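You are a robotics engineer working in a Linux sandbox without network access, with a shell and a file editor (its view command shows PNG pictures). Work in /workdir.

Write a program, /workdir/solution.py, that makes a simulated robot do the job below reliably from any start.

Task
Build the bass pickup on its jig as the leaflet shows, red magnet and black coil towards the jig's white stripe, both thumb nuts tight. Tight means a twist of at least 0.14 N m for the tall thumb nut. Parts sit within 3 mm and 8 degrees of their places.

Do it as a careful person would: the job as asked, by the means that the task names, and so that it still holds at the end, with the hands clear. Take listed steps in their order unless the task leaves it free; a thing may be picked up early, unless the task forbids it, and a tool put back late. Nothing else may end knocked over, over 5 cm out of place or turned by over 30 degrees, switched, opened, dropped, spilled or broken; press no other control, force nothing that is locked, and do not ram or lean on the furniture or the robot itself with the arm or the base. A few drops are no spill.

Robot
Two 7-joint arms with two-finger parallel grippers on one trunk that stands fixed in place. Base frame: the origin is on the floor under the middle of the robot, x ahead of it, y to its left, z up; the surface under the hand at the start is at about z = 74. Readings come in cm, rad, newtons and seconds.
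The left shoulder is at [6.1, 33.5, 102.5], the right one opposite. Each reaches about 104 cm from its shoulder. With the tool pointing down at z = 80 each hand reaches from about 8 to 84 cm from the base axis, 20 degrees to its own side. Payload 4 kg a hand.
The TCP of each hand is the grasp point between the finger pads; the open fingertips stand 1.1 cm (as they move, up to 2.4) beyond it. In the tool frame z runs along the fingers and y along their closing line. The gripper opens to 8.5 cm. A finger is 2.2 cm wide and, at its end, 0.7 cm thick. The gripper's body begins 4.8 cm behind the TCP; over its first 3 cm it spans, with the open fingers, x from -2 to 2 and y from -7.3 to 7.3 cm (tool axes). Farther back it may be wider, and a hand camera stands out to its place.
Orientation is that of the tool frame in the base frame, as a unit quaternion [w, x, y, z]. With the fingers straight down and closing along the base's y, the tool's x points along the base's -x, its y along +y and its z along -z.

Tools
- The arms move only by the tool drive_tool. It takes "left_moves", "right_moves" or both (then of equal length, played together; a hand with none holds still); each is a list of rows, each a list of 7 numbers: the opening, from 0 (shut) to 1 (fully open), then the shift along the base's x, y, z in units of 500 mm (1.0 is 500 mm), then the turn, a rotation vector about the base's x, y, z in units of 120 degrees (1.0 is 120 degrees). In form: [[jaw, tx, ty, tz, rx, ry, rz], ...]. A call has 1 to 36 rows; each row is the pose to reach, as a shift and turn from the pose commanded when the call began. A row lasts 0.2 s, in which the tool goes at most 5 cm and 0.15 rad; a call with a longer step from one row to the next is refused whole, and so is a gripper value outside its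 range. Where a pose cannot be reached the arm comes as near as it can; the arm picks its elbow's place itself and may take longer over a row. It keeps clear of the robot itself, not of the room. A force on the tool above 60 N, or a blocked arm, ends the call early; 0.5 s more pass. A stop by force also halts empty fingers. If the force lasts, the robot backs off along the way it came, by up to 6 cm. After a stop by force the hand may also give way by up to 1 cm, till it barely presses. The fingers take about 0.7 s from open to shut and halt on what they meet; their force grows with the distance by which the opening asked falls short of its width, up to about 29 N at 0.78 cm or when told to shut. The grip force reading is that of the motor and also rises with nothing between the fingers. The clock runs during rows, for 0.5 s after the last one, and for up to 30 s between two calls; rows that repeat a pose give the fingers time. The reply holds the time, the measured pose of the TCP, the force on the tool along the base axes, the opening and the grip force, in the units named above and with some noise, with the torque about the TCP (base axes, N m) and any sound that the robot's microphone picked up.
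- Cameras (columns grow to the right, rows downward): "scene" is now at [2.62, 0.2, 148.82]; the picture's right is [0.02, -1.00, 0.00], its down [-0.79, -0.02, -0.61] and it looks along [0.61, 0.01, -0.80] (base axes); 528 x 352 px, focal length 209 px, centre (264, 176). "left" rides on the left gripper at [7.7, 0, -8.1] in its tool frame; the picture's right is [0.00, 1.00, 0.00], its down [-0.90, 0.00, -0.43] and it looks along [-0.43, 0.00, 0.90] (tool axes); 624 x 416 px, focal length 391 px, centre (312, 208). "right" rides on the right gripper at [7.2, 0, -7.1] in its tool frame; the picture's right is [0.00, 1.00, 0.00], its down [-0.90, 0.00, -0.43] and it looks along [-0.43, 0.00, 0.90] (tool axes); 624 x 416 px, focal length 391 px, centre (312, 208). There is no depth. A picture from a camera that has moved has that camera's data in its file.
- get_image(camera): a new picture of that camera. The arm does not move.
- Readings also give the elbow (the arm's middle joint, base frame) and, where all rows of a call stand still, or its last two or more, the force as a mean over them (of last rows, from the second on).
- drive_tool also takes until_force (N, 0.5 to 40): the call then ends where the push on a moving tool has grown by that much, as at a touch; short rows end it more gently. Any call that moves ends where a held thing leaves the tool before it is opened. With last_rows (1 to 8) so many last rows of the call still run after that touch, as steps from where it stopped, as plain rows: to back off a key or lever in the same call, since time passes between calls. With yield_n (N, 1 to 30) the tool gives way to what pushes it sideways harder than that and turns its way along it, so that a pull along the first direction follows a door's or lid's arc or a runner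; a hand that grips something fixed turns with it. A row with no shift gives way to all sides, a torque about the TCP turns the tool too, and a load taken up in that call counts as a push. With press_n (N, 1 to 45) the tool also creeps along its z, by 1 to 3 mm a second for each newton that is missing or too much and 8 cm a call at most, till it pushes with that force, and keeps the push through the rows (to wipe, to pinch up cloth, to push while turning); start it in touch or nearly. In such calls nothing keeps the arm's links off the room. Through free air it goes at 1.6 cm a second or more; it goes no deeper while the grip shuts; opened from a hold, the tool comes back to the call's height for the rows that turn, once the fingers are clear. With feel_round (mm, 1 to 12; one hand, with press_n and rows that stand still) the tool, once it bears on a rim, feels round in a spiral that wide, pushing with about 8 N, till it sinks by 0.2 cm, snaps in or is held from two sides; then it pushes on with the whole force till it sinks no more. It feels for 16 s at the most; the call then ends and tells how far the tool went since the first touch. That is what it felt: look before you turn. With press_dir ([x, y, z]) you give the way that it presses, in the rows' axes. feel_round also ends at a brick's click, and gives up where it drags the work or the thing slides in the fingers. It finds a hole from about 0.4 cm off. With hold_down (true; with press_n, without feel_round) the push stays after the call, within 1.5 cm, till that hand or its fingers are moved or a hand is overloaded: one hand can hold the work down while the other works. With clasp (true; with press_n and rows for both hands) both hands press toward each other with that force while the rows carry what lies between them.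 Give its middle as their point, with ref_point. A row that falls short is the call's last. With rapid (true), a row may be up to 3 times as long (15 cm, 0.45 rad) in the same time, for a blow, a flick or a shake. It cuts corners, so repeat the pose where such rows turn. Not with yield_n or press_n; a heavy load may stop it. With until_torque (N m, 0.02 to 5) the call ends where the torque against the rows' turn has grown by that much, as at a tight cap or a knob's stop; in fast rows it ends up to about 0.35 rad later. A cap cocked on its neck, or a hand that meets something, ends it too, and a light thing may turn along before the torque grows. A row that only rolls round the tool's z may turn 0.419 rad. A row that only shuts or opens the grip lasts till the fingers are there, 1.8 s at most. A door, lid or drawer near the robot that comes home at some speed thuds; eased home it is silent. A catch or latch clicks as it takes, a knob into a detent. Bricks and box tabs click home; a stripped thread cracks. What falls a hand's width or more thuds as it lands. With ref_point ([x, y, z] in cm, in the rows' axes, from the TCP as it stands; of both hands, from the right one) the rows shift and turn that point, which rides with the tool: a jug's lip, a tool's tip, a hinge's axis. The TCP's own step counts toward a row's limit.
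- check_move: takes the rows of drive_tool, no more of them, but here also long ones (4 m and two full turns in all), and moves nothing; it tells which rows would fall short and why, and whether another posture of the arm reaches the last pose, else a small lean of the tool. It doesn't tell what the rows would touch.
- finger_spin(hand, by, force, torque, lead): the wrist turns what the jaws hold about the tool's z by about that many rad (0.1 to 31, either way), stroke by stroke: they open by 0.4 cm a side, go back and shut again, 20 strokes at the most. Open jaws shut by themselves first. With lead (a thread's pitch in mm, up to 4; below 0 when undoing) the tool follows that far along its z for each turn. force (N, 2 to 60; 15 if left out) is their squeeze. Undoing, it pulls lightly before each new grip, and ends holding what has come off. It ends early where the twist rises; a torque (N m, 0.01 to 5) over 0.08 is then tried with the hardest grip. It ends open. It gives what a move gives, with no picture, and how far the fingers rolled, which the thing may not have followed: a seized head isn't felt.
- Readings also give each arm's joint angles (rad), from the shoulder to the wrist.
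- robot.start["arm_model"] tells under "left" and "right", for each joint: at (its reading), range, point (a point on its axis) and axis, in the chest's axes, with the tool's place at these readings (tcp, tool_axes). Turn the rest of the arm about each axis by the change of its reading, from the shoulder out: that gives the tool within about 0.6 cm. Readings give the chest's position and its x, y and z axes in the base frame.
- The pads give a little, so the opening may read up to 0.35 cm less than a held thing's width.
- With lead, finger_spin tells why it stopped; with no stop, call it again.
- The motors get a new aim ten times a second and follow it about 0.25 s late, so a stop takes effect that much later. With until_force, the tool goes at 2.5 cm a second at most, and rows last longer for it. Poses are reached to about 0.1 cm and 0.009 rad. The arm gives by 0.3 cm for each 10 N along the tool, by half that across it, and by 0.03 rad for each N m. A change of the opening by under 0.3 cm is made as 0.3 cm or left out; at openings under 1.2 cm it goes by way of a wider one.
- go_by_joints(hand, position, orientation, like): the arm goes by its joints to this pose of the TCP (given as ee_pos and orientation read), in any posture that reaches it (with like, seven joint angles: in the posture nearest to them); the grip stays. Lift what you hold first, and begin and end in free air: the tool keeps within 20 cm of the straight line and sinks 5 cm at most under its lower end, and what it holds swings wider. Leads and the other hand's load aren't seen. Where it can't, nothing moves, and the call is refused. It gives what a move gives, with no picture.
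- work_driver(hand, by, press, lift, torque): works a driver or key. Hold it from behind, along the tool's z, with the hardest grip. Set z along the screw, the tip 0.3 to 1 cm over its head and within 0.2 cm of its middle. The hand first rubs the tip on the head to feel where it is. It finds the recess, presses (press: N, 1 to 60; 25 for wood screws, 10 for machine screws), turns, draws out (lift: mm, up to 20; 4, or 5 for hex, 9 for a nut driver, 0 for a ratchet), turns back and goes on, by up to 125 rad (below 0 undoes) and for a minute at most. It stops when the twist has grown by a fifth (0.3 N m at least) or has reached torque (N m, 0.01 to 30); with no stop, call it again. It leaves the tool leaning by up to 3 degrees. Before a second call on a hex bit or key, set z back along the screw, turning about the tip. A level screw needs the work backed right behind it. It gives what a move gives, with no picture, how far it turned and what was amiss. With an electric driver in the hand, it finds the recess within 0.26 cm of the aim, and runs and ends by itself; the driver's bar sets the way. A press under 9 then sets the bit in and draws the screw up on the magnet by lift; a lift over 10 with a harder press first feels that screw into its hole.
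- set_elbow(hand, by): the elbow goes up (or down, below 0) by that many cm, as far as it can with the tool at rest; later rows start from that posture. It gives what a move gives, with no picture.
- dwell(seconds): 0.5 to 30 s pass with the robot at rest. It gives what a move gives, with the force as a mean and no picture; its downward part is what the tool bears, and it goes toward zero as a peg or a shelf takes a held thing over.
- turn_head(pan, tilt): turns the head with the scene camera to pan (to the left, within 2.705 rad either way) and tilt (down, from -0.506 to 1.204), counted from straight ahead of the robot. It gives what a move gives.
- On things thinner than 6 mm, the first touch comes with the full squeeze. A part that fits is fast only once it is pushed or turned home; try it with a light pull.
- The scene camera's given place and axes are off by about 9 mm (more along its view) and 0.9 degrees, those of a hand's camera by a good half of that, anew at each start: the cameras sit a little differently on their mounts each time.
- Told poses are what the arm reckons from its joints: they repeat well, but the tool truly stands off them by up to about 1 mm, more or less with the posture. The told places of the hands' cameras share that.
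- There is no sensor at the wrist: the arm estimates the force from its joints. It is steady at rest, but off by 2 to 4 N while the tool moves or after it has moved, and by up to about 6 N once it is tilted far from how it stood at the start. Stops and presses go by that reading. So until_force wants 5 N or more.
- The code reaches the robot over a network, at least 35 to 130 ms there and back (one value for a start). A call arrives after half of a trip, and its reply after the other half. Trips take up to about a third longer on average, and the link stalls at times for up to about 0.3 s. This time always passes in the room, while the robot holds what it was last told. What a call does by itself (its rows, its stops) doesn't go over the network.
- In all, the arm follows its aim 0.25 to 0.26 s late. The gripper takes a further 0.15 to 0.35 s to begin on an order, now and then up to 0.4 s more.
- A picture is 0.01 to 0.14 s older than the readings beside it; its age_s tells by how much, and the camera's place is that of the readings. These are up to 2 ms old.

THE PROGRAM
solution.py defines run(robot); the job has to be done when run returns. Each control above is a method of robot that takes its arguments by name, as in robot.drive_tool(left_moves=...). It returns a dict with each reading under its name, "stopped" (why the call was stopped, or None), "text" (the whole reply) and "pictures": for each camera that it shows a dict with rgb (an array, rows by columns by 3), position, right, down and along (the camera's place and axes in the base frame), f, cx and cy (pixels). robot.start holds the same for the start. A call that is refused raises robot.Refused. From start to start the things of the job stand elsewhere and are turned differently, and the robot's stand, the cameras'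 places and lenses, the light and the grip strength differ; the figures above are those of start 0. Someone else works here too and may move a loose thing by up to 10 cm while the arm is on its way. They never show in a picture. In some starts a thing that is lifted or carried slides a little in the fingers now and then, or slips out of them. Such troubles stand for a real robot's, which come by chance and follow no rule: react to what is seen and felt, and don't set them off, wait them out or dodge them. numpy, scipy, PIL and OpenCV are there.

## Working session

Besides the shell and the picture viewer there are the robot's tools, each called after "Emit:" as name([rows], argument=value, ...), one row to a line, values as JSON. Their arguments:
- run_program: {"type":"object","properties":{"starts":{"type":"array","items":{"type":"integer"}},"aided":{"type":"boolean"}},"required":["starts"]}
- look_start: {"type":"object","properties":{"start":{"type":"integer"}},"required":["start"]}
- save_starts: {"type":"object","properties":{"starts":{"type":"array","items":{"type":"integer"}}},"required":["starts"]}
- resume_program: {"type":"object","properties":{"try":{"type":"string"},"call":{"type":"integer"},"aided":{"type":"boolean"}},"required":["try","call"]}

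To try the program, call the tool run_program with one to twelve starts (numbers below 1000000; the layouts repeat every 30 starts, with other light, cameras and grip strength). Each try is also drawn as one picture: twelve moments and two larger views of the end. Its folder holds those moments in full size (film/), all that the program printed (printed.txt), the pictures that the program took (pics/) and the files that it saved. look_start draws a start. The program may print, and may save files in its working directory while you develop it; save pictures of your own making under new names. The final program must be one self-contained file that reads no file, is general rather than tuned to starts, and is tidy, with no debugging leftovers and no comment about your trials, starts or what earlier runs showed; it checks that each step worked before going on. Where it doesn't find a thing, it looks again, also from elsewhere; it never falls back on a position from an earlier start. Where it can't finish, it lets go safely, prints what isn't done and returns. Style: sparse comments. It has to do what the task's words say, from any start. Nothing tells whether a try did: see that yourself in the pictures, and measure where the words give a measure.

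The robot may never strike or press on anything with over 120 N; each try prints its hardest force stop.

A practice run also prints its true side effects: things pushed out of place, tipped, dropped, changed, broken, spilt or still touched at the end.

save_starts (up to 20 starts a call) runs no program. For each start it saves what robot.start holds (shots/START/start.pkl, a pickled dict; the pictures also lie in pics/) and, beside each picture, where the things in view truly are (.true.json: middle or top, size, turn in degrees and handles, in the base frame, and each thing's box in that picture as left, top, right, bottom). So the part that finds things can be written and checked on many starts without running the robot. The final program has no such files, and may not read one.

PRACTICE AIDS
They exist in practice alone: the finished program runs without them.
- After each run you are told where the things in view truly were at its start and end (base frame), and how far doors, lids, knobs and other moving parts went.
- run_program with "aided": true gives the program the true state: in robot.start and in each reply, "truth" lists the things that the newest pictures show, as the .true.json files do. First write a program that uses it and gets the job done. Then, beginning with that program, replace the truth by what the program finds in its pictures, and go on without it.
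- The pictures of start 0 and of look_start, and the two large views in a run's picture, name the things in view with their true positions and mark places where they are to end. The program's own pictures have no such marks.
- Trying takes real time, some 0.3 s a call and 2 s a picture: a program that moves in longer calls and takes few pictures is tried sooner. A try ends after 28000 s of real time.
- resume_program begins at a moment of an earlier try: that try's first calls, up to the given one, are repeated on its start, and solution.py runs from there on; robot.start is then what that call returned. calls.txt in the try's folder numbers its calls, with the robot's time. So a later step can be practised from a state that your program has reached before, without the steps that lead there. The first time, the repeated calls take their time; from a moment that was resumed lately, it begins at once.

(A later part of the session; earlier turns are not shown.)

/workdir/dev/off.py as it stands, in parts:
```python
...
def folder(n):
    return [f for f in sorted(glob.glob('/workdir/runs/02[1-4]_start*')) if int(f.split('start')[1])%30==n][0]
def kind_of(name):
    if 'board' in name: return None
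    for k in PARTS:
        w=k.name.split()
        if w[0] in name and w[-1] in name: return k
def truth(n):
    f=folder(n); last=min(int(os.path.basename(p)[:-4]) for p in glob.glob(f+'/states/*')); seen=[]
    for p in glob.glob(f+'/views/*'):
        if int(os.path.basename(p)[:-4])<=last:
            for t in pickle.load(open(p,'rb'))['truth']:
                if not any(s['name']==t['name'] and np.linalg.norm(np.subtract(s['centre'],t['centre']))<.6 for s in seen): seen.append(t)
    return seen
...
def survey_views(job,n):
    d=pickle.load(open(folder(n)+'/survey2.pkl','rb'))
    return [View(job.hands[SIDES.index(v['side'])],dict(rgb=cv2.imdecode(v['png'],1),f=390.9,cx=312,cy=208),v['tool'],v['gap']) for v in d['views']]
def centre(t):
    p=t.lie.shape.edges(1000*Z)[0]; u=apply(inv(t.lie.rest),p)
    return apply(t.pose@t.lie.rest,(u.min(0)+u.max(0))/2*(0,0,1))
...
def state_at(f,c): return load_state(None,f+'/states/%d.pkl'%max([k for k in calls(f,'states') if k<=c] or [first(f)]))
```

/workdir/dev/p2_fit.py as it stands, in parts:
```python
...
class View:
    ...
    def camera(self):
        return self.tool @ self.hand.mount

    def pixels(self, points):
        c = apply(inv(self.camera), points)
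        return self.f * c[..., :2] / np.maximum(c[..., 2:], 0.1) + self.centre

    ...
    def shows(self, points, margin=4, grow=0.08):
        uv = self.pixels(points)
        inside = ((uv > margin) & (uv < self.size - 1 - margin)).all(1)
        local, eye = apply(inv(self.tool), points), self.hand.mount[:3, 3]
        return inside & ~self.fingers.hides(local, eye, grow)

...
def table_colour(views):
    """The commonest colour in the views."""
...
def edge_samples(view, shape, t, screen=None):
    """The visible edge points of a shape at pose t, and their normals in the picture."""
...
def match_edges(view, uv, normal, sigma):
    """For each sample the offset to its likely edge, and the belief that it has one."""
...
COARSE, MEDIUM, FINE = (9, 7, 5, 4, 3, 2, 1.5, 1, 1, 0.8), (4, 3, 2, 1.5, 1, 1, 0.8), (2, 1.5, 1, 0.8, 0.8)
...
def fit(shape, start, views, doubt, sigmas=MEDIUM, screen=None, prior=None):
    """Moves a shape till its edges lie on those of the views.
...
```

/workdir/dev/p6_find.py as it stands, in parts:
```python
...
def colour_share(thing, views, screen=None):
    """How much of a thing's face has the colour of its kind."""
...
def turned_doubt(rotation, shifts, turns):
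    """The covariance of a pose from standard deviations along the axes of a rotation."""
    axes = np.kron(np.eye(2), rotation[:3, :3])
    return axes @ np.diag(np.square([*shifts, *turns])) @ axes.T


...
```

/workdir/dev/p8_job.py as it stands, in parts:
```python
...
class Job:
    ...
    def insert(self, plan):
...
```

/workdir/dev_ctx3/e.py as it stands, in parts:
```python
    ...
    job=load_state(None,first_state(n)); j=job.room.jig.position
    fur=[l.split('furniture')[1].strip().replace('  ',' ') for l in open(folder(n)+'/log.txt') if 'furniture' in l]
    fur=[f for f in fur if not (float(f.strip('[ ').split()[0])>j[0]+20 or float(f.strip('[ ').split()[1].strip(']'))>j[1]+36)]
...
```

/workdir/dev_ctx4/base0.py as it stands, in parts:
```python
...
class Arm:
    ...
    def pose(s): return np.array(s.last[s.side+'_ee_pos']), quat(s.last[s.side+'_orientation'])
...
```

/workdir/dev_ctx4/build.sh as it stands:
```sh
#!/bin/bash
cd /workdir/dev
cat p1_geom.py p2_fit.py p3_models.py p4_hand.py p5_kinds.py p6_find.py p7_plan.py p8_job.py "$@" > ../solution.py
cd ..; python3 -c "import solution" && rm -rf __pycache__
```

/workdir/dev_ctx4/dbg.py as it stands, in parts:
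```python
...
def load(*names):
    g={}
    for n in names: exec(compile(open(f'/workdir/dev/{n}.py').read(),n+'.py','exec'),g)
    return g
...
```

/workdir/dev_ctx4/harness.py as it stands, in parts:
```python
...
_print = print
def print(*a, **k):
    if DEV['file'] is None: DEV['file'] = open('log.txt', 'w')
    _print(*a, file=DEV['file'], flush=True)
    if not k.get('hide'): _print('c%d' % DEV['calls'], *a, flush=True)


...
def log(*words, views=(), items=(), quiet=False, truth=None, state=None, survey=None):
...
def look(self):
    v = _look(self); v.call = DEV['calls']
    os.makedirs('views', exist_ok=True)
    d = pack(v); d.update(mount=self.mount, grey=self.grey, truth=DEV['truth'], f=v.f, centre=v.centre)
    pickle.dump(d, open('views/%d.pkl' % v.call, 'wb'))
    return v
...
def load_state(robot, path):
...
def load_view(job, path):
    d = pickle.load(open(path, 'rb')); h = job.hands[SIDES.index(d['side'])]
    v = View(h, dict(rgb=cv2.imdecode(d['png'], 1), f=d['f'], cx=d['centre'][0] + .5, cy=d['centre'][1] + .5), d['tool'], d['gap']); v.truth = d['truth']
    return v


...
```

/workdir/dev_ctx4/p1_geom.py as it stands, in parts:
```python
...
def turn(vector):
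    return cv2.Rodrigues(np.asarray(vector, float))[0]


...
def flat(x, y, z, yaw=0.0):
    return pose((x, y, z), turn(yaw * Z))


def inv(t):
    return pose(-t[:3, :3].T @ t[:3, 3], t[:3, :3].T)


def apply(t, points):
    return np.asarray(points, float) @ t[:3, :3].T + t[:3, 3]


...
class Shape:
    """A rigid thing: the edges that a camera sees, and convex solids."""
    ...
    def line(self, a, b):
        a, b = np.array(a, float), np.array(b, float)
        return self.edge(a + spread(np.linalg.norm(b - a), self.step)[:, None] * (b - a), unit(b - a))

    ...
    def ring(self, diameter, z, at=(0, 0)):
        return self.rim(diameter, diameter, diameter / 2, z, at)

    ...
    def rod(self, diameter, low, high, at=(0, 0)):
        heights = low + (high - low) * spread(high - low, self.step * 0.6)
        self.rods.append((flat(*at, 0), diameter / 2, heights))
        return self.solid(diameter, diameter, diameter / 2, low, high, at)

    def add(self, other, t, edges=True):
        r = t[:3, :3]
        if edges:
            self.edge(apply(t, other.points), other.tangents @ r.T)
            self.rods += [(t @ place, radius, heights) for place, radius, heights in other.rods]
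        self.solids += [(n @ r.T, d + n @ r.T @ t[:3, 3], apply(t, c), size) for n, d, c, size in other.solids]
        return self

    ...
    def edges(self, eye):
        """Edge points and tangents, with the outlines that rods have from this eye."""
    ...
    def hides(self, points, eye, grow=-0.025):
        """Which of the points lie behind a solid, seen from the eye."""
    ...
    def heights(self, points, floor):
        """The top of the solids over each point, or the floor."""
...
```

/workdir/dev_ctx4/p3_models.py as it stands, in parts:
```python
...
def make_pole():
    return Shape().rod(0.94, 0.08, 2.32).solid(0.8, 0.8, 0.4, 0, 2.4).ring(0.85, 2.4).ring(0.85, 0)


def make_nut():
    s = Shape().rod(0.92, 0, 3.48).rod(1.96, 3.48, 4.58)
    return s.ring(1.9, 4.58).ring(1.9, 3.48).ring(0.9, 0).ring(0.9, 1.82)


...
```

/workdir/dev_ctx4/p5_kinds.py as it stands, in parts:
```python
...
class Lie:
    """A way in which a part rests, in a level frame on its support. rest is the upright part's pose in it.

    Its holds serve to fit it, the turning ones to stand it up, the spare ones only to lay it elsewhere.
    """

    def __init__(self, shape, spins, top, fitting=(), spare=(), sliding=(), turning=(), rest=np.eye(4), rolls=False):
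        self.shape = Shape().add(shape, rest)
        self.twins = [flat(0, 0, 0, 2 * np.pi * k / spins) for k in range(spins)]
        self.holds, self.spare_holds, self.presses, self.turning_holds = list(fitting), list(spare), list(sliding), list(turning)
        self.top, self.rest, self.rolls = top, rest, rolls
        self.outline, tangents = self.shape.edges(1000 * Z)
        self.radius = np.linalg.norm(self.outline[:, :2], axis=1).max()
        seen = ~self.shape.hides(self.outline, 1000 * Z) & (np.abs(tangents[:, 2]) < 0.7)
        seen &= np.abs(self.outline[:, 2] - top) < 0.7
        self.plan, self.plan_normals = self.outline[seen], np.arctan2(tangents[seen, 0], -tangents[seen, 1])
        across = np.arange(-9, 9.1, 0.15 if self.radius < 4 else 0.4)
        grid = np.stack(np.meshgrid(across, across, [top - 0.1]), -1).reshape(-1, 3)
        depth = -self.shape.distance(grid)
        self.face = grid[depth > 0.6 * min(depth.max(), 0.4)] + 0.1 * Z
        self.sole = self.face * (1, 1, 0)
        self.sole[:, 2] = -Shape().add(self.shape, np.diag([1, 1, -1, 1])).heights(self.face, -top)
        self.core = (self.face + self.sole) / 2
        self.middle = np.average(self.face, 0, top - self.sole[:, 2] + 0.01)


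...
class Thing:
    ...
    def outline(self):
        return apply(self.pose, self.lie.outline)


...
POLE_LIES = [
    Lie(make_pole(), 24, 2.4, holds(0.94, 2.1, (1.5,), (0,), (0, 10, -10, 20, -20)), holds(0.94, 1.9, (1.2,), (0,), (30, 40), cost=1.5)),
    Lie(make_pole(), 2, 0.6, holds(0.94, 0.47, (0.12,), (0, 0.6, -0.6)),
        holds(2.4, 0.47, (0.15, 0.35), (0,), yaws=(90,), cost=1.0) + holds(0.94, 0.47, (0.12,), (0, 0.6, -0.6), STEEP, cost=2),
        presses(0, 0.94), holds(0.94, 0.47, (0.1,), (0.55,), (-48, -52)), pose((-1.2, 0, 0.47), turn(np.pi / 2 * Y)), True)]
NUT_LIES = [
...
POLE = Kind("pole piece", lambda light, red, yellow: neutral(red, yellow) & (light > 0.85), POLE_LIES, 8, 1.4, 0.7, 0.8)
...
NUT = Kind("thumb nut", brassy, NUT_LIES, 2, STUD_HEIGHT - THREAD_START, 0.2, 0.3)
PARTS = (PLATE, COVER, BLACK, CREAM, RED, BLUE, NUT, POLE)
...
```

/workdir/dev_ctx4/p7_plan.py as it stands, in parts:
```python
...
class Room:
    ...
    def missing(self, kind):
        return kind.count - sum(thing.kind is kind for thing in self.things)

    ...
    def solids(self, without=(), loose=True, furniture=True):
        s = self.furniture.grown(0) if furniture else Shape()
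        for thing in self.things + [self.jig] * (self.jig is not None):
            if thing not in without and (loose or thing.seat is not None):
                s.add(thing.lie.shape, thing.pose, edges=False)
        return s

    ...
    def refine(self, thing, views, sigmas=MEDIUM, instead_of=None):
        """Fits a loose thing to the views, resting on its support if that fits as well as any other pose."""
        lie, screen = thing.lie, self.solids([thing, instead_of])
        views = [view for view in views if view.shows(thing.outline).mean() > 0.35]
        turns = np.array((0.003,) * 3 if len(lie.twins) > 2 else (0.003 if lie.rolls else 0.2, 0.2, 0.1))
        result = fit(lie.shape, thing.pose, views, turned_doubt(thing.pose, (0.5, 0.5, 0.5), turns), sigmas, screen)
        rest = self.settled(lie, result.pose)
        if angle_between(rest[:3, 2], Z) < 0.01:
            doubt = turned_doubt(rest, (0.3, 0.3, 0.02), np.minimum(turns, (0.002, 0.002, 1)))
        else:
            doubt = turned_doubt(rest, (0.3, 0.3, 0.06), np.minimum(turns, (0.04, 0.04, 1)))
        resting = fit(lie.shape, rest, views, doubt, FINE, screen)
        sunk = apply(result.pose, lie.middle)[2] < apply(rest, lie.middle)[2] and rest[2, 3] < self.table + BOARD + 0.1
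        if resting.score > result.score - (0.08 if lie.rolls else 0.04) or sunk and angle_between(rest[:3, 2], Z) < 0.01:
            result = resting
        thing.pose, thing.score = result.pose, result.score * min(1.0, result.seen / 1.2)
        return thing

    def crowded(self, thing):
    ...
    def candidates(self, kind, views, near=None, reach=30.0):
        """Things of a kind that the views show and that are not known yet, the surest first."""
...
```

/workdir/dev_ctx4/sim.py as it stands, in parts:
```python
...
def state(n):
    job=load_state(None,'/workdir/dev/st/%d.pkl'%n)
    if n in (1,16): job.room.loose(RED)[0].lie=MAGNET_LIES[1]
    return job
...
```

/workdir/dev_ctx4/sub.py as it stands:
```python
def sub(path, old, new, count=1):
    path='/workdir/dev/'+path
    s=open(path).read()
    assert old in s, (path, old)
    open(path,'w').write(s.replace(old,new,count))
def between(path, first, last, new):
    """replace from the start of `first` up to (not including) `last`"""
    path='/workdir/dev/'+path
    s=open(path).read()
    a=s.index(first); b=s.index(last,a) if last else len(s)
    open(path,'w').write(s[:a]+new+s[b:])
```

```bash
cd /workdir; cat > /tmp/e1.py <<'E'
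import sys; sys.path.insert(0,'/workdir/dev')
from sub import *
sub('p3_models.py','.ring(0.85, 2.4).ring(0.85, 0)','.ring(0.78, 2.4).ring(0.94, 2.32).ring(0.85, 0)')
E
python3 /tmp/e1.py; dev/build.sh harness.py
cat > /tmp/a.py <<'E'
import sys; sys.path.insert(0,'/workdir/dev')
from off import *
import re, solution
def feats(room,thing,views):
    known=Shape()
    for o in room.trays+[room.jig]+room.things:
        if o is not thing and np.linalg.norm(o.position-thing.position)<o.lie.radius+thing.lie.radius+4: known.add(o.lie.shape,o.pose)
    screen=room.solids([thing]); rows=[]
    for i,view in enumerate(views):
        if view.shows(thing.outline).mean()<.35: continue
        p,uv,n,share=edge_samples(view,thing.lie.shape,thing.pose,screen)
        if len(p)<4: continue
        best=match_edges(view,uv,n,1.0)[2]
        ex=np.zeros(len(p),bool)
        if len(known.points):
            kp,kuv,kn,_=edge_samples(view,known,np.eye(4))
            if len(kp):
                d=uv[:,None]-kuv; ex=((np.abs((d*kn).sum(2))<2.5)&(np.linalg.norm(d,axis=2)<0.4*view.f/np.linalg.norm(p-view.camera[:3,3],axis=1)[:,None])&(np.abs(n@kn.T)>.85)).any(1)
        u=apply(inv(thing.pose@thing.lie.rest),p)
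        rows.append(np.column_stack([np.full(len(p),i),best,ex,u,uv,n,np.full(len(p),share)]))
    return np.vstack(rows) if rows else None
out=[]
def collect(name,job,views,tr,near=None):
    room=job.room; poles=[t for t in tr if kind_of(t['name']) is POLE]
    keep=[t for t in room.things if not(t.kind is POLE and t.seat is None)]
    room.things=keep
    found=room.candidates(POLE,views,near,20. if near is not None else 30.)
    done=[]
    for th in found:
        c=centre(th); e=min([np.linalg.norm(c-t['centre'])+(5 if (45<t['tilt']<135)!=th.lie.rolls else 0) for t in poles] or [99])
        e2=min([np.linalg.norm(c-t['centre']) for t in poles] or [99])
        if any(np.linalg.norm(c-d)<.2 and l is th.lie for d,l in done): continue
        done.append((c,th.lie))
        out.append(dict(name=name,c=c,lie=int(th.lie.rolls),score=th.score,e=e,e2=e2,f=feats(room,th,views),col=colour_share(th,views),onwork=bool(room.solids(furniture=False,loose=False).heights(apply(th.pose,th.lie.sole),0).max()>0)))
for a in sys.argv[2:]:
    if a.isdigit():
        n=int(a); job=load_state(None,'/workdir/dev/st/%d.pkl'%n); views=survey_views(job,n)
        for h in job.hands: h.grey=table_colour([v for v in views if v.hand is h])
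        collect(a,job,views,truth(n))
    else:
        f='/workdir/runs/'+a
        for l in open(f+'/log.txt'):
            m=re.match(r'c(\d+) looked again \[([-\d. ]+)\]',l)
            if not m: continue
            job=state_at(f,int(m[1])+1); vs=[load_view(job,f+'/views/%s.pkl'%c) for c in re.findall(r'=c(\d+)>',l)]
            collect(a+'c'+m[1],job,vs,sum([v.truth for v in vs],[]),np.array(m[2].split(),float))
    pickle.dump(out,open(sys.argv[1],'wb'))
E
(OMP_NUM_THREADS=1 timeout 570 python3 /tmp/a.py /tmp/c1.pkl 6 8 9 16 21 23 24 28 0 1 2 3 4 5 7 10 11 12 13 14 > /tmp/o1 2>&1 & OMP_NUM_THREADS=1 timeout 570 python3 /tmp/a.py /tmp/c2.pkl 025_start8 025_start0 025_start1 021_start2 021_start5 021_start7 15 17 18 19 20 22 25 26 27 29 > /tmp/o2 2>&1; wait); cat /tmp/o1 /tmp/o2; ls -la /tmp/c?.pkl
```

```text
-rw-r--r-- 1 agent agent 11737742 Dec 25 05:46 /tmp/c1.pkl
-rw-r--r-- 1 agent agent 20586529 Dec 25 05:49 /tmp/c2.pkl
```

```bash
cd /workdir; cat > /tmp/b.py <<'E'
import pickle,numpy as np
np.set_printoptions(precision=2,suppress=True,linewidth=200)
D=pickle.load(open('/tmp/c1.pkl','rb'))+pickle.load(open('/tmp/c2.pkl','rb'))
D=[d for d in D if d['f'] is not None]
def S(d,mode):
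    f=d['f']; best,ex,u,uv,n=f[:,1],f[:,2]>0,f[:,3:6],f[:,6:8],f[:,8:10]
    seen=sum(f[f[:,0]==i][0,10] for i in np.unique(f[:,0])); k=min(1,seen/1.2)
    if mode=='old': return best.mean()*k
    w=~ex
    if mode=='ex': return (best*w).sum()/max(w.sum(),.75*len(w))*k
    # sectors about the thing's own middle in the picture
    sec=np.zeros(len(f),int)
    for i in np.unique(f[:,0]):
        m=f[:,0]==i; A=np.c_[u[m],np.ones(m.sum())]; ax=np.linalg.lstsq(A,uv[m],rcond=None)[0][2]; ax/=np.linalg.norm(ax)+1e-9
        r=uv[m]-uv[m].mean(0); along=np.abs(n[m]@ax)>.7
        sec[m]=np.where(along,(r@ax>0),2+(r@[-ax[1],ax[0]]>0))
    g=np.array([((best*w)[sec==s].sum()+.1)/(max(w[sec==s].sum(),.6*(sec==s).sum())+1) for s in range(4)])
    if mode=='geo': return np.exp(np.log(g+.02).mean())*k
    if mode=='low3': return np.sort(g)[:3].mean()*k
    if mode=='low2': return np.sort(g)[:2].mean()*k
    if mode=='mean4': return g.mean()*k
if __name__=='__main__':
  for lie in (0,1):
    T={}
    for d in D:
        if d['lie']==lie and d['e']<.5: T.setdefault((d['name'],tuple((d['c'][:2]/1.0).round())),[]).append(d)
    for mode in ('old','ex','geo','low3','low2','mean4'):
        t=np.sort([max(S(d,mode) for d in v) for v in T.values()])
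        fb=np.sort([S(d,mode) for d in D if d['lie']==lie and d['e2']>2.6 and not d['onwork']])[::-1]
        fw=np.sort([S(d,mode) for d in D if d['lie']==lie and d['e2']>2.6 and d['onwork']])[::-1]
        print(lie,mode,len(t),'T',t[:9],'| bare',len(fb),fb[:7],'| work',len(fw),fw[:7])
E
python3 /tmp/b.py
```

```text
0 old 297 T [0.35 0.37 0.43 0.43 0.43 0.45 0.45 0.45 0.47] | bare 173 [0.64 0.61 0.58 0.54 0.3  0.27 0.27] | work 397 [0.4  0.38 0.36 0.32 0.32 0.31 0.31]
0 ex 297 T [0.35 0.37 0.43 0.43 0.43 0.45 0.45 0.45 0.47] | bare 173 [0.64 0.61 0.58 0.54 0.27 0.19 0.15] | work 397 [0.22 0.22 0.2  0.2  0.19 0.19 0.19]
0 geo 297 T [0.25 0.35 0.38 0.44 0.45 0.45 0.46 0.47 0.48] | bare 173 [0.63 0.62 0.59 0.53 0.19 0.12 0.12] | work 397 [0.23 0.21 0.21 0.21 0.21 0.2  0.2 ]
0 low3 297 T [0.31 0.33 0.33 0.38 0.39 0.41 0.42 0.42 0.44] | bare 173 [0.6  0.58 0.55 0.51 0.14 0.1  0.1 ] | work 397 [0.19 0.18 0.18 0.18 0.17 0.16 0.16]
0 low2 297 T [0.23 0.3  0.31 0.36 0.37 0.4  0.4  0.4  0.41] | bare 173 [0.57 0.56 0.53 0.51 0.14 0.07 0.07] | work 397 [0.18 0.17 0.17 0.15 0.14 0.14 0.14]
0 mean4 297 T [0.34 0.36 0.38 0.43 0.43 0.44 0.45 0.45 0.47] | bare 173 [0.61 0.61 0.58 0.52 0.21 0.17 0.16] | work 397 [0.21 0.21 0.2  0.19 0.19 0.19 0.18]
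1 old 11 T [0.13 0.27 0.35 0.38 0.39 0.42 0.43 0.44 0.45] | bare 247 [0.5  0.45 0.4  0.37 0.36 0.35 0.35] | work 404 [0.48 0.47 0.47 0.46 0.45 0.45 0.45]
1 ex 11 T [0.13 0.25 0.27 0.35 0.37 0.42 0.43 0.44 0.45] | bare 247 [0.5  0.45 0.36 0.35 0.34 0.33 0.33] | work 404 [0.43 0.42 0.34 0.31 0.3  0.29 0.28]
1 geo 11 T [0.12 0.15 0.28 0.33 0.33 0.42 0.43 0.44 0.45] | bare 247 [0.47 0.46 0.37 0.3  0.29 0.28 0.25] | work 404 [0.29 0.28 0.23 0.23 0.22 0.22 0.21]
1 low3 11 T [0.11 0.14 0.23 0.29 0.31 0.35 0.37 0.39 0.42] | bare 247 [0.44 0.39 0.34 0.26 0.24 0.24 0.23] | work 404 [0.23 0.22 0.2  0.19 0.19 0.19 0.19]
1 low2 11 T [0.08 0.1  0.23 0.24 0.29 0.3  0.33 0.35 0.38] | bare 247 [0.39 0.34 0.32 0.26 0.22 0.21 0.2 ] | work 404 [0.18 0.18 0.17 0.16 0.16 0.16 0.15]
1 mean4 11 T [0.11 0.2  0.26 0.32 0.32 0.42 0.43 0.44 0.45] | bare 247 [0.47 0.46 0.36 0.35 0.35 0.31 0.31] | work 404 [0.32 0.3  0.28 0.24 0.24 0.23 0.23]
```

```bash
cd /workdir; cat > /tmp/c.py <<'E'
from b import *
for d in sorted([d for d in D if d['e2']>2.6 and S(d,'geo')>.24],key=lambda d:-S(d,'geo')): print('F',d['name'],d['lie'],d['c'],'geo %.2f old %.2f col %.2f'%(S(d,'geo'),d['score'],d['col']),d['onwork'],len(np.unique(d['f'][:,0])),'e2 %.1f'%d['e2'])
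for d in D:
    if d['lie']==1 and d['e']<.8: print('T',d['name'],d['c'],'geo %.2f old %.2f col %.2f e %.2f'%(S(d,'geo'),d['score'],d['col'],d['e']),len(np.unique(d['f'][:,0])))
print([round(S(d,'geo'),2) for d in sorted([d for d in D if .8<d['e'] and d['e2']<2.6],key=lambda d:-S(d,'geo'))[:12]])
E
cd /tmp; python3 c.py
```

```text
F 025_start1c224 0 [ 45.16 -17.49  75.18] geo 0.63 old 0.64 col 1.00 False 2 e2 99.0
F 025_start1c224 0 [ 48.8  -21.93  75.17] geo 0.62 old 0.61 col 1.00 False 2 e2 99.0
F 025_start1c233 0 [ 48.81 -21.95  75.18] geo 0.59 old 0.58 col 1.00 False 2 e2 99.0
F 025_start1c233 0 [ 45.19 -17.51  75.18] geo 0.53 old 0.54 col 1.00 False 1 e2 99.0
F 025_start1c233 1 [ 45.15 -16.78  74.45] geo 0.47 old 0.50 col 0.33 False 1 e2 99.0
F 025_start1c224 1 [ 45.11 -16.84  74.45] geo 0.46 old 0.48 col 0.65 False 2 e2 99.0
F 025_start1c233 1 [ 48.89 -21.49  74.58] geo 0.37 old 0.36 col 0.55 False 2 e2 99.0
F 021_start5c157 1 [61.47  1.86 74.39] geo 0.30 old 0.31 col 0.67 False 2 e2 2.6
F 025_start1c224 1 [ 48.81 -21.61  74.45] geo 0.29 old 0.28 col 0.42 False 2 e2 99.0
F 025_start0c436 1 [63.47 -3.41 75.62] geo 0.29 old 0.43 col 0.60 True 2 e2 2.8
F 021_start5c171 1 [61.47  1.82 74.39] geo 0.28 old 0.30 col 0.65 False 2 e2 2.6
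F 025_start0c474 1 [63.48 -3.43 75.62] geo 0.28 old 0.42 col 0.64 True 2 e2 2.8
F 15 1 [89.8   6.74 74.42] geo 0.25 old 0.27 col 0.58 False 2 e2 25.8
T 6 [ 56.4  -29.69  74.43] geo 0.44 old 0.45 col 1.00 e 0.07 3
T 8 [ 73.11 -22.52  74.47] geo 0.33 old 0.38 col 1.00 e 0.14 6
T 9 [ 62.02 -17.79  74.41] geo 0.15 old 0.42 col 0.53 e 0.43 7
T 9 [ 62.29 -17.78  74.42] geo 0.14 old 0.36 col 0.75 e 0.40 7
T 16 [ 54.82 -17.66  74.4 ] geo 0.28 old 0.27 col 0.98 e 0.16 7
T 23 [65.48  0.32 74.42] geo 0.45 old 0.43 col 1.00 e 0.09 9
T 24 [ 69.9  -35.82  74.42] geo 0.42 old 0.44 col 0.94 e 0.36 4
T 28 [ 46.99 -41.94  74.41] geo 0.43 old 0.42 col 0.97 e 0.11 5
T 021_start5c110 [61.06 -0.62 74.39] geo 0.12 old 0.13 col 0.44 e 0.32 1
T 021_start5c140 [61.3  -0.91 74.39] geo 0.46 old 0.45 col 0.94 e 0.15 2
T 021_start5c157 [61.09 -1.02 74.39] geo 0.33 old 0.35 col 0.97 e 0.32 1
T 021_start5c171 [60.82 -1.05 74.39] geo 0.10 old 0.27 col 0.77 e 0.55 1
T 021_start5c213 [60.83 -1.02 74.39] geo 0.16 old 0.28 col 0.87 e 0.53 1
T 021_start5c238 [61.19 -0.98 74.37] geo 0.52 old 0.51 col 0.79 e 0.25 3
[np.float64(0.5), np.float64(0.48), np.float64(0.38), np.float64(0.37), np.float64(0.36), np.float64(0.36), np.float64(0.29), np.float64(0.27), np.float64(0.27), np.float64(0.26), np.float64(0.25), np.float64(0.24)]
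```

```bash
cd /workdir; cat > /tmp/a.py <<'E'
import sys; sys.path.insert(0,'/workdir/dev')
from off import *
rows=[]
for n in (6,8,9,16,21,23,24,28):
    job=load_state(None,'/workdir/dev/st/%d.pkl'%n); views=survey_views(job,n)
    for t in truth(n):
        if kind_of(t['name']) is POLE and 45<t['tilt']<135:
            c=np.array(t['centre']); row=[]
            for v in views:
                if v.shows(c[None],25)[0]:
                    u=v.pixels(c); im=cv2.getRectSubPix(v.rgb,(56,56),tuple(map(float,u))); row.append(cv2.resize(im,None,fx=3,fy=3,interpolation=cv2.INTER_CUBIC))
            row=(row+[np.zeros((168,168,3),np.uint8)]*8)[:8]; rows.append(np.hstack(row)); __import__('solution')._print(n,c,t['yaw'],t['tilt'])
cv2.imwrite('/tmp/m.png',np.vstack(rows)[:,:,::-1])
E
OMP_NUM_THREADS=1 timeout 300 python3 /tmp/a.py
```

```text
6 [ 56.4 -29.7  74.5] -90.0 90
8 [ 73.  -22.6  74.5] 178.0 90
9 [ 62.2 -17.8  74.8] 28.0 69
16 [ 54.7 -17.7  74.5] 25.0 90
21 [ 61.4 -42.2  74.5] -179.0 90
23 [65.5  0.3 74.5] -5.0 90
24 [ 69.6 -36.   74.5] 6.0 90
28 [ 47.  -42.   74.5] 98.0 90
```

View /tmp/m.png

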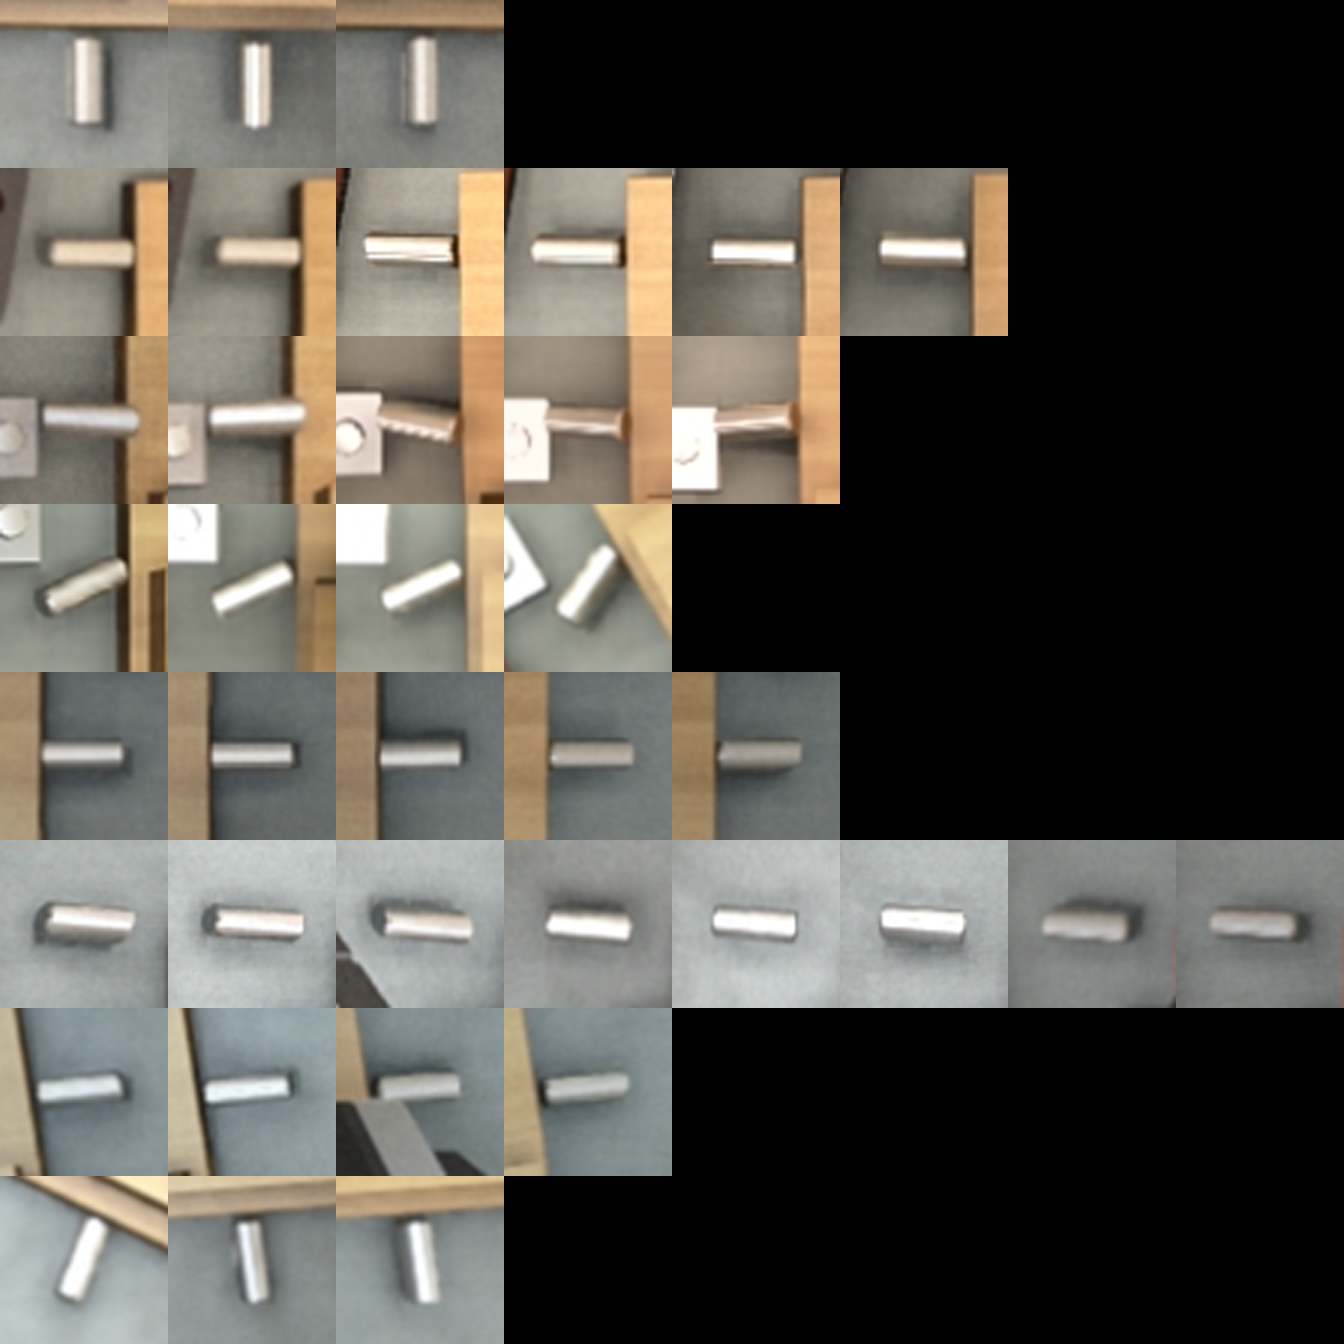

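```bash
cd /workdir; cat > /tmp/a.py <<'E'
import sys; sys.path.insert(0,'/workdir/dev')
from off import *
pr=__import__('solution')._print
def band(w,h,L=1.12,ze=.85):
    s=Shape().add(Shape().rod(w,-L+.1,L-.1),pose((0,0,.47+h),turn(np.pi/2*Y))); s.solids=[]; s.step=.1
    for k in (-1,1): s.line((k*L,-w/2+.05,ze),(k*L,w/2-.05,ze))
    return s
M={'true':POLE_LIES[1].shape,'b.64':band(.64,.17),'b.56':band(.56,.17),'b.72':band(.72,.15),'b.64h.3':band(.64,.3),'L1.17':band(.64,.17,1.17),'z.75':band(.64,.17,1.14,.75)}
cases=[]
for n in (6,8,9,16,21,23,24,28):
    job=load_state(None,'/workdir/dev/st/%d.pkl'%n); views=survey_views(job,n)
    t=[t for t in truth(n) if kind_of(t['name']) is POLE and 45<t['tilt']<135][0]
    cases.append((n,job,views,np.array(t['centre'])))
f='/workdir/runs/025_start8'; job=state_at(f,307); cases.append(('8c',job,[load_view(job,f+'/views/%d.pkl'%c) for c in (305,307)],np.array([73,-22.6,74.5])))
pr('    ',*['%-11s'%k for k in M])
for n,job,views,c in cases:
    views=[v for v in views if v.shows(c[None],20)[0]]; out=[]
    for k,s in M.items():
        best=None
        for yaw in np.arange(0,np.pi,.26):
            st=flat(c[0],c[1],job.room.table+(c[2]-74.5),yaw)
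            r=fit(s,st,views,turned_doubt(st,(.3,.3,.03),(.003,.2 if n==9 else .003,.2)),MEDIUM)
            if best is None or r.score>best.score: best=r
        out.append('%.2f e%.2f '%(best.score,np.linalg.norm(best.pose[:2,3]-c[:2])))
    pr('%-4s'%n,*out)
E
OMP_NUM_THREADS=1 timeout 500 python3 /tmp/a.py
```

```text
     true        b.64        b.56        b.72        b.64h.3     L1.17       z.75       
6    0.47 e0.08  0.80 e0.15  0.72 e0.15  0.76 e0.15  0.72 e0.15  0.85 e0.15  0.82 e0.15 
8    0.36 e0.11  0.69 e0.05  0.74 e0.06  0.58 e0.06  0.70 e0.06  0.72 e0.06  0.69 e0.05 
9    0.40 e0.18  0.61 e0.13  0.61 e0.15  0.57 e0.13  0.61 e0.15  0.60 e0.19  0.59 e0.11 
16   0.38 e0.06  0.64 e0.09  0.75 e0.09  0.48 e0.09  0.62 e0.09  0.66 e0.08  0.66 e0.08 
21   0.40 e0.24  0.69 e0.06  0.78 e0.06  0.55 e0.06  0.65 e0.06  0.69 e0.06  0.70 e0.06 
23   0.43 e0.01  0.62 e0.02  0.68 e0.02  0.53 e0.04  0.61 e0.01  0.64 e0.02  0.62 e0.01 
24   0.46 e0.12  0.67 e0.17  0.74 e0.16  0.57 e0.18  0.65 e0.16  0.73 e0.17  0.69 e0.17 
28   0.51 e0.14  0.74 e0.04  0.77 e0.03  0.63 e0.03  0.73 e0.03  0.77 e0.04  0.76 e0.04 
8c   0.39 e0.06  0.46 e0.12  0.48 e0.07  0.49 e0.15  0.51 e0.14  0.54 e0.12  0.52 e0.12 
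```

```bash
cd /workdir; cat > /tmp/e1.py <<'E'
import sys; sys.path.insert(0,'/workdir/dev')
from sub import *
sub('p3_models.py','''def make_nut():''','''def make_glint():
    """The bright bar that a lying pole piece shows."""
    s = Shape(0.15).add(Shape().rod(0.59, -1.02, 1.02), pose(0.66 * Z, turn(np.pi / 2 * Y)))
    s.solids = []
    return s.line((-1.15, -0.25, 0.8), (-1.15, 0.25, 0.8)).line((1.15, -0.25, 0.8), (1.15, 0.25, 0.8))


def make_nut():''')
sub('p5_kinds.py','''    Its holds serve to fit it, the turning ones to stand it up, the spare ones only to lay it elsewhere.
    """

    def __init__(self, shape, spins, top, fitting=(), spare=(), sliding=(), turning=(), rest=np.eye(4), rolls=False):
        self.shape = Shape().add(shape, rest)
''','''    Its holds serve to fit it, the turning ones to stand it up, the spare ones only to lay it elsewhere.
    look has the edges that a camera sees, where they are not those of the shape.
    """

    def __init__(self, shape, spins, top, fitting=(), spare=(), sliding=(), turning=(), rest=np.eye(4), rolls=False, look=None):
        self.shape = Shape().add(shape, rest)
        self.look = look or self.shape
''')
sub('p5_kinds.py','''        self.outline, tangents = self.shape.edges(1000 * Z)
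        self.radius = np.linalg.norm(self.outline[:, :2], axis=1).max()
        seen = ~self.shape.hides(self.outline, 1000 * Z) & (np.abs(tangents[:, 2]) < 0.7)
        seen &= np.abs(self.outline[:, 2] - top) < 0.7
        self.plan, self.plan_normals = self.outline[seen], np.arctan2(tangents[seen, 0], -tangents[seen, 1])
''','''        self.outline = self.shape.edges(1000 * Z)[0]
        self.radius = np.linalg.norm(self.outline[:, :2], axis=1).max()
        points, tangents = self.look.edges(1000 * Z)
        seen = ~self.look.hides(points, 1000 * Z) & (np.abs(tangents[:, 2]) < 0.7) & (np.abs(points[:, 2] - top) < 0.7)
        self.plan, self.plan_normals = points[seen], np.arctan2(tangents[seen, 0], -tangents[seen, 1])
''')
sub('p5_kinds.py','''pose((-1.2, 0, 0.47), turn(np.pi / 2 * Y)), True)]''','''pose((-1.2, 0, 0.47), turn(np.pi / 2 * Y)), True, make_glint())]''')
sub('p5_kinds.py','Lie(make_pole(), 2, 0.6,','Lie(make_pole(), 2, 0.7,')
sub('p7_plan.py','''        result = fit(lie.shape, thing.pose, views, turned_doubt(thing.pose''','''        result = fit(lie.look, thing.pose, views, turned_doubt(thing.pose''')
sub('p7_plan.py','resting = fit(lie.shape, rest,','resting = fit(lie.look, rest,')
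sub('p7_plan.py','''        thing.pose, thing.score = result.pose, result.score * min(1.0, result.seen / 1.2)
        return thing
''','''        thing.pose = result.pose
        thing.score = self.evidence(thing, views, instead_of) * min(1.0, result.seen / 1.2)
        return thing

    def evidence(self, thing, views, instead_of=None):
        """How well the views bear out all four sides of a thing, by edges that no other thing explains."""
        known, screen = Shape(), self.solids([thing, instead_of])
        for other in self.trays + self.things + [self.jig]:
            if other not in (thing, instead_of) and np.linalg.norm(other.position - thing.position) < other.lie.radius + thing.lie.radius + 4:
                known.add(other.lie.shape, other.pose)
        sums = np.zeros((3, 4))
        for view in views:
            _, uv, normal, _ = edge_samples(view, thing.lie.look, thing.pose, screen)
            if len(uv) < 4:
                continue
            _, known_uv, known_normal, _ = edge_samples(view, known, np.eye(4))
            apart = uv[:, None] - known_uv
            own = ~((np.abs((apart * known_normal).sum(2)) < 2.5) & (np.abs(normal @ known_normal.T) > 0.85)
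                    & (np.linalg.norm(apart, axis=2) < 0.4 * view.f / np.linalg.norm(thing.position - view.camera[:3, 3]))).any(1)
            middle, end = view.pixels(apply(thing.pose, thing.lie.middle + np.array([0 * X, Z if len(thing.lie.twins) > 2 else X])))
            out = normal * np.sign(((uv - middle) * normal).sum(1, keepdims=True))
            side = np.round((np.arctan2(*out.T) - np.arctan2(*(end - middle))) / (np.pi / 2)).astype(int) % 4
            sums += [np.bincount(side, weights, 4) for weights in (own * match_edges(view, uv, normal, 1.0)[2], own, 0.6 + 0 * own)]
        return np.exp(np.log(0.02 + (sums[0] + 0.2) / (sums[1:].max(0) + 1)).mean())
''')
E
python3 /tmp/e1.py; dev/build.sh harness.py
cat > /tmp/a.py <<'E'
import sys; sys.path.insert(0,'/workdir/dev')
from off import *
import re, solution
out=[]
def collect(name,job,views,tr,near=None):
    room=job.room; allt=list(room.things)
    for kind in PARTS:
        T=[t for t in tr if kind_of(t['name']) is kind]
        room.things=[t for t in allt if not(t.kind is kind and t.seat is None)]
        if not room.missing(kind): continue
        done=[]
        for th in room.candidates(kind,views,near,20. if near is not None else 30.):
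            c=centre(th); e=min([np.linalg.norm(c-t['centre'])+(5 if kind in (POLE,NUT) and (45<t['tilt']<135)!=th.lie.rolls else 0) for t in T] or [99])
            e2=min([np.linalg.norm(c-t['centre']) for t in T] or [99])
            if any(np.linalg.norm(c-d)<.2 and l is th.lie for d,l in done): continue
            done.append((c,th.lie))
            out.append(dict(name=name,kind=kind.name,c=c,lie=int(th.lie.rolls),score=th.score,e=e,e2=e2,r=th.lie.radius,col=colour_share(th,views)))
for a in sys.argv[2:]:
    if a.isdigit():
        n=int(a); job=load_state(None,'/workdir/dev/st/%d.pkl'%n); views=survey_views(job,n)
        for h in job.hands: h.grey=table_colour([v for v in views if v.hand is h])
        collect(a,job,views,truth(n))
    else:
        f='/workdir/runs/'+a
        for l in open(f+'/log.txt'):
            m=re.match(r'c(\d+) looked again \[([-\d. ]+)\]',l)
            if not m: continue
            job=state_at(f,int(m[1])+1); vs=[load_view(job,f+'/views/%s.pkl'%c) for c in re.findall(r'=c(\d+)>',l)]
            if all(v.truth for v in vs): collect(a+'c'+m[1],job,vs,sum([v.truth for v in vs],[]),np.array(m[2].split(),float))
    pickle.dump(out,open(sys.argv[1],'wb'))
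E
cat > /tmp/b.py <<'E'
import pickle,numpy as np
np.set_printoptions(precision=2,suppress=True,linewidth=200)
D=pickle.load(open('/tmp/c1.pkl','rb'))+pickle.load(open('/tmp/c2.pkl','rb'))
for kind,lie in sorted({(d['kind'],d['lie']) for d in D}):
    E=[d for d in D if (d['kind'],d['lie'])==(kind,lie)]; T={}
    for d in E:
        if d['e']<.5 and d['name'].isdigit(): T.setdefault((d['name'],tuple((d['c'][:2]/1.5).round())),[]).append(d['score'])
    t=np.sort([max(v) for v in T.values()])
    F=sorted([d for d in E if d['e2']>d['r']+1.4],key=lambda d:-d['score'])
    N=sorted([d for d in E if d['e']>.8 and d['e2']<d['r']+1.4],key=lambda d:-d['score'])
    print(kind,lie,len(t),'T',t[:6],'F',len(F),[(d['name'][-9:],round(float(d['score']),2)) for d in F[:4]],'near',np.array([d['score'] for d in N[:4]]))
E
(OMP_NUM_THREADS=1 timeout 1500 python3 /tmp/a.py /tmp/c1.pkl 6 8 9 16 21 23 24 28 0 1 2 3 4 5 7 10 11 12 13 14 22 25 26 > /tmp/o1 2>&1 & OMP_NUM_THREADS=1 timeout 1500 python3 /tmp/a.py /tmp/c2.pkl 025_start8 025_start0 025_start1 021_start2 021_start5 021_start7 15 17 18 19 20 27 29 > /tmp/o2 2>&1; wait); cat /tmp/o1 /tmp/o2; python3 /tmp/b.py
```

```text
Still running in the background as job /tmp/bash_jobs.1000/300d4bb11742 (pid 5978).
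```

```bash
cd /workdir; sed -n '/PLAN cover/,$p' runs/025_start0/log.txt | grep -vE "^c[0-9]+ (candidate|board )" | cut -c1-190 | head -75
```

```text
c362 PLAN cover [60.37 23.75 74.82] seat left 0.96 -10.00 5.00 6.80 0.00 
c367 inspect cover [0.69] 0.66 [0.03 -0.04 -0.02|-0.001 -0.002 -0.001] []  T[[[60.30 23.70 76.40] 141.00 0]] <o096=c365> <o097=c367>
c368 descended [0.02 0.05 -0.00|0.001 0.002 -0.000] False 6.84 
c369 gripped 5.00 5.00 27.90 [1.50 -0.10 3.40] 
c372 load 0.67 0.79 [-0.04 -0.02 0.04|0.004 -0.003 -0.001] 
c372 base 0.70 0.26 [-0.01 0.09 -0.01|0.000 0.000 0.008]  <o098=c372>
c372 error [0.00 0.05 0.11|-0.002 0.010 0.002] 
c374 load 0.73 0.79 [0.00 0.00 -0.03|-0.000 -0.001 -0.001] 
c374 base 0.68 0.24 [-0.00 0.12 -0.00|0.000 0.000 0.009]  <o099=c374>
c374 error [-0.09 0.06 -0.04|-0.003 0.001 0.002] 
c376 load 0.72 0.79 [0.00 -0.00 -0.00|0.001 0.000 -0.000] 
c376 base 0.64 0.29 [-0.02 0.11 -0.02|0.000 0.000 0.011]  <o100=c376>
c376 error [0.01 -0.03 -0.04|0.006 -0.007 0.004] 
c377 descent True 1.67 0.00 [-0.01 -0.04 -0.    0.    0.  ] [0.90 0.30 3.10] 
c378 felt stopped in row 3 (left hand): it sank and bears again, or is held from two sides; the commanded pose is now the measured one 0.22 [-0.04  0.21  0.03 -0.    0.01] 
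c379 descent False 0.27 0.00 [-0.07 -0.05  0.01  0.    0.  ] [0.70 1.10 8.50] 
c380 wiggled 0.22 [-0.09 -0.02 -0.22|0.014 -0.004 0.006] 
c386 sits cover 0.66 1.80 [-0.01 -0.1   0.17] 0.07 0.27 0.01 jig 0.65 [0.09 0.06 0.1 ] 
c386 check False  T[[[66.60 -6.10 77.20] 90.00 1]] <o101=c384> <o102=c386>
c389 pressed cover 0.25 True [0.70 1.20 3.50] 
c390 wiggled 0.21 
c395 sits cover 0.74 1.94 [-0.   -0.02  0.21] 0.11 0.30 0.00 jig 0.68 [ 0.03 -0.03 -0.02] 
c395 check False  T[[[66.60 -6.10 77.20] 90.00 2]] <o103=c393> <o104=c395>
the cover is not home; looking again
c402 looked again [66.56 -6.03 74.95] [0 0 0 0 0 0 0 0]  <o105=c398> <o106=c400> <o107=c402>
c402 PLAN cover [66.56 -6.07 75.56] seat right 0.13 0.00 5.00 6.80 0.00 
c406 inspect cover [0.73] 0.76 [0.03 -0.08 -0.10|-0.002 0.001 0.001] []  T[[[66.60 -6.10 77.20] 90.00 2]] <o108=c404> <o109=c406>
c407 descended [-0.03 0.01 -0.03|0.004 0.002 -0.003] False 6.84 
c408 gripped 5.00 5.00 28.50 [2.10 1.70 0.90] 
c411 load 0.76 0.88 [0.01 0.05 -0.02|-0.006 -0.005 -0.005] 
c411 base 0.74 0.22 [0.00 -0.07 -0.03|0.000 0.000 -0.001]  <o110=c411>
c411 error [0.01 -0.09 -0.03|0.007 0.008 -0.006] 
c413 load 0.79 0.88 [0.00 0.01 -0.01|-0.002 0.001 -0.001] 
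c413 base 0.73 0.21 [0.01 -0.07 -0.02|0.000 0.000 -0.000]  <o111=c413>
c413 error [-0.03 -0.05 0.04|-0.003 0.001 0.002] 
c414 descent False 0.21 0.00 [-0.11  0.01  0.    0.    0.  ] [0.40 -0.10 5.90] 
c415 wiggled 0.15 [-0.12 -0.03 -0.15|0.006 0.003 -0.001] 
c421 sits cover 0.72 1.88 [0.04 0.01 0.2 ] 0.09 0.32 0.01 jig 0.68 [ 0.01 -0.06 -0.02] 
c421 check False  T[[[66.60 -6.00 77.20] 90.00 1]] <o112=c419> <o113=c421>
c423 pressed cover 0.23 True [0.70 0.40 2.20] 
c424 wiggled 0.19 
c429 sits cover 0.72 1.94 [0.01 0.04 0.2 ] 0.09 0.30 0.01 jig 0.72 [ 0.02 -0.05 -0.04] 
c429 check False  T[[[66.60 -6.00 77.20] 90.00 2]] <o114=c427> <o115=c429>
the cover is not home; looking again
c436 looked again [66.56 -6.03 74.95] [0 0 0 0 0 0 0 0]  <o116=c432> <o117=c434> <o118=c436>
c436 PLAN cover [66.57 -6.   75.54] seat right 0.13 0.00 5.00 6.80 0.00 
c440 inspect cover [0.73] 0.74 [0.03 -0.05 -0.10|0.004 0.001 -0.000] []  T[[[66.60 -6.00 77.20] 90.00 2]] <o119=c438> <o120=c440>
c441 descended [-0.02 0.08 -0.02|-0.002 -0.001 -0.002] False 6.84 
c442 gripped 5.00 5.00 28.00 [1.00 -0.90 1.80] 
c445 load 0.78 0.88 [-0.01 0.06 -0.02|-0.010 -0.004 0.004] 
c445 base 0.78 0.22 [-0.00 -0.08 -0.04|0.000 0.000 -0.001]  <o121=c445>
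c445 error [-0.12 -0.11 -0.11|0.007 0.009 0.005] 
c447 load 0.78 0.88 [-0.00 0.01 -0.00|-0.002 0.000 -0.000] 
c447 base 0.74 0.22 [-0.01 -0.08 -0.03|0.000 0.000 -0.000]  <o122=c447>
c447 error [0.08 -0.02 0.01|-0.001 0.002 -0.004] 
c449 load 0.78 0.88 [-0.00 0.00 0.00|-0.001 -0.000 -0.000] 
c449 base 0.72 0.22 [0.01 -0.08 -0.01|0.000 0.000 -0.000]  <o123=c449>
c449 error [-0.01 0.08 0.06|-0.001 0.003 0.005] 
c451 load 0.79 0.88 [0.00 0.00 -0.00|-0.000 -0.000 -0.000] 
c451 base 0.73 0.22 [-0.02 -0.07 -0.04|0.000 0.000 -0.001]  <o124=c451>
c451 error [-0.03 -0.02 -0.07|-0.001 0.003 -0.004] 
c452 descent True 0.24 0.00 [-0.03 -0.02  0.    0.   -0.  ] [0.30 1.00 3.80] 
c453 wiggled 0.22 [-0.15 -0.02 -0.22|0.007 -0.001 0.005] 
c459 sits cover 0.73 1.88 [0.03 0.   0.21] 0.10 0.33 0.01 jig 0.70 [ 0.02 -0.07 -0.08] 
c459 check False  T[[[66.60 -6.00 77.20] 89.00 2]] <o125=c457> <o126=c459>
c461 pressed cover 0.25 True [-0.20 0.10 1.90] 
c462 wiggled 0.19 
c467 sits cover 0.74 1.94 [0.01 0.04 0.2 ] 0.08 0.33 0.01 jig 0.72 [ 0.03 -0.06 -0.07] 
c467 check False  T[[[66.60 -6.00 77.20] 90.00 2]] <o127=c465> <o128=c467>
the cover is not home; looking again
c474 looked again [66.56 -6.03 74.95] [0 0 0 0 0 0 0 0]  <o129=c470> <o130=c472> <o131=c474>
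c474 PLAN cover [66.56 -6.   75.57] seat right 0.13 0.00 5.00 6.80 0.00 
c478 inspect cover [0.74] 0.76 [0.03 -0.06 -0.13|0.003 -0.002 -0.001] []  T[[[66.60 -6.00 77.20] 90.00 2]] <o132=c476> <o133=c478>
c479 descended [-0.04 0.08 0.04|-0.003 0.002 -0.001] False 6.80 
c480 gripped 5.00 5.00 28.40 [-0.20 0.00 1.50] 
```

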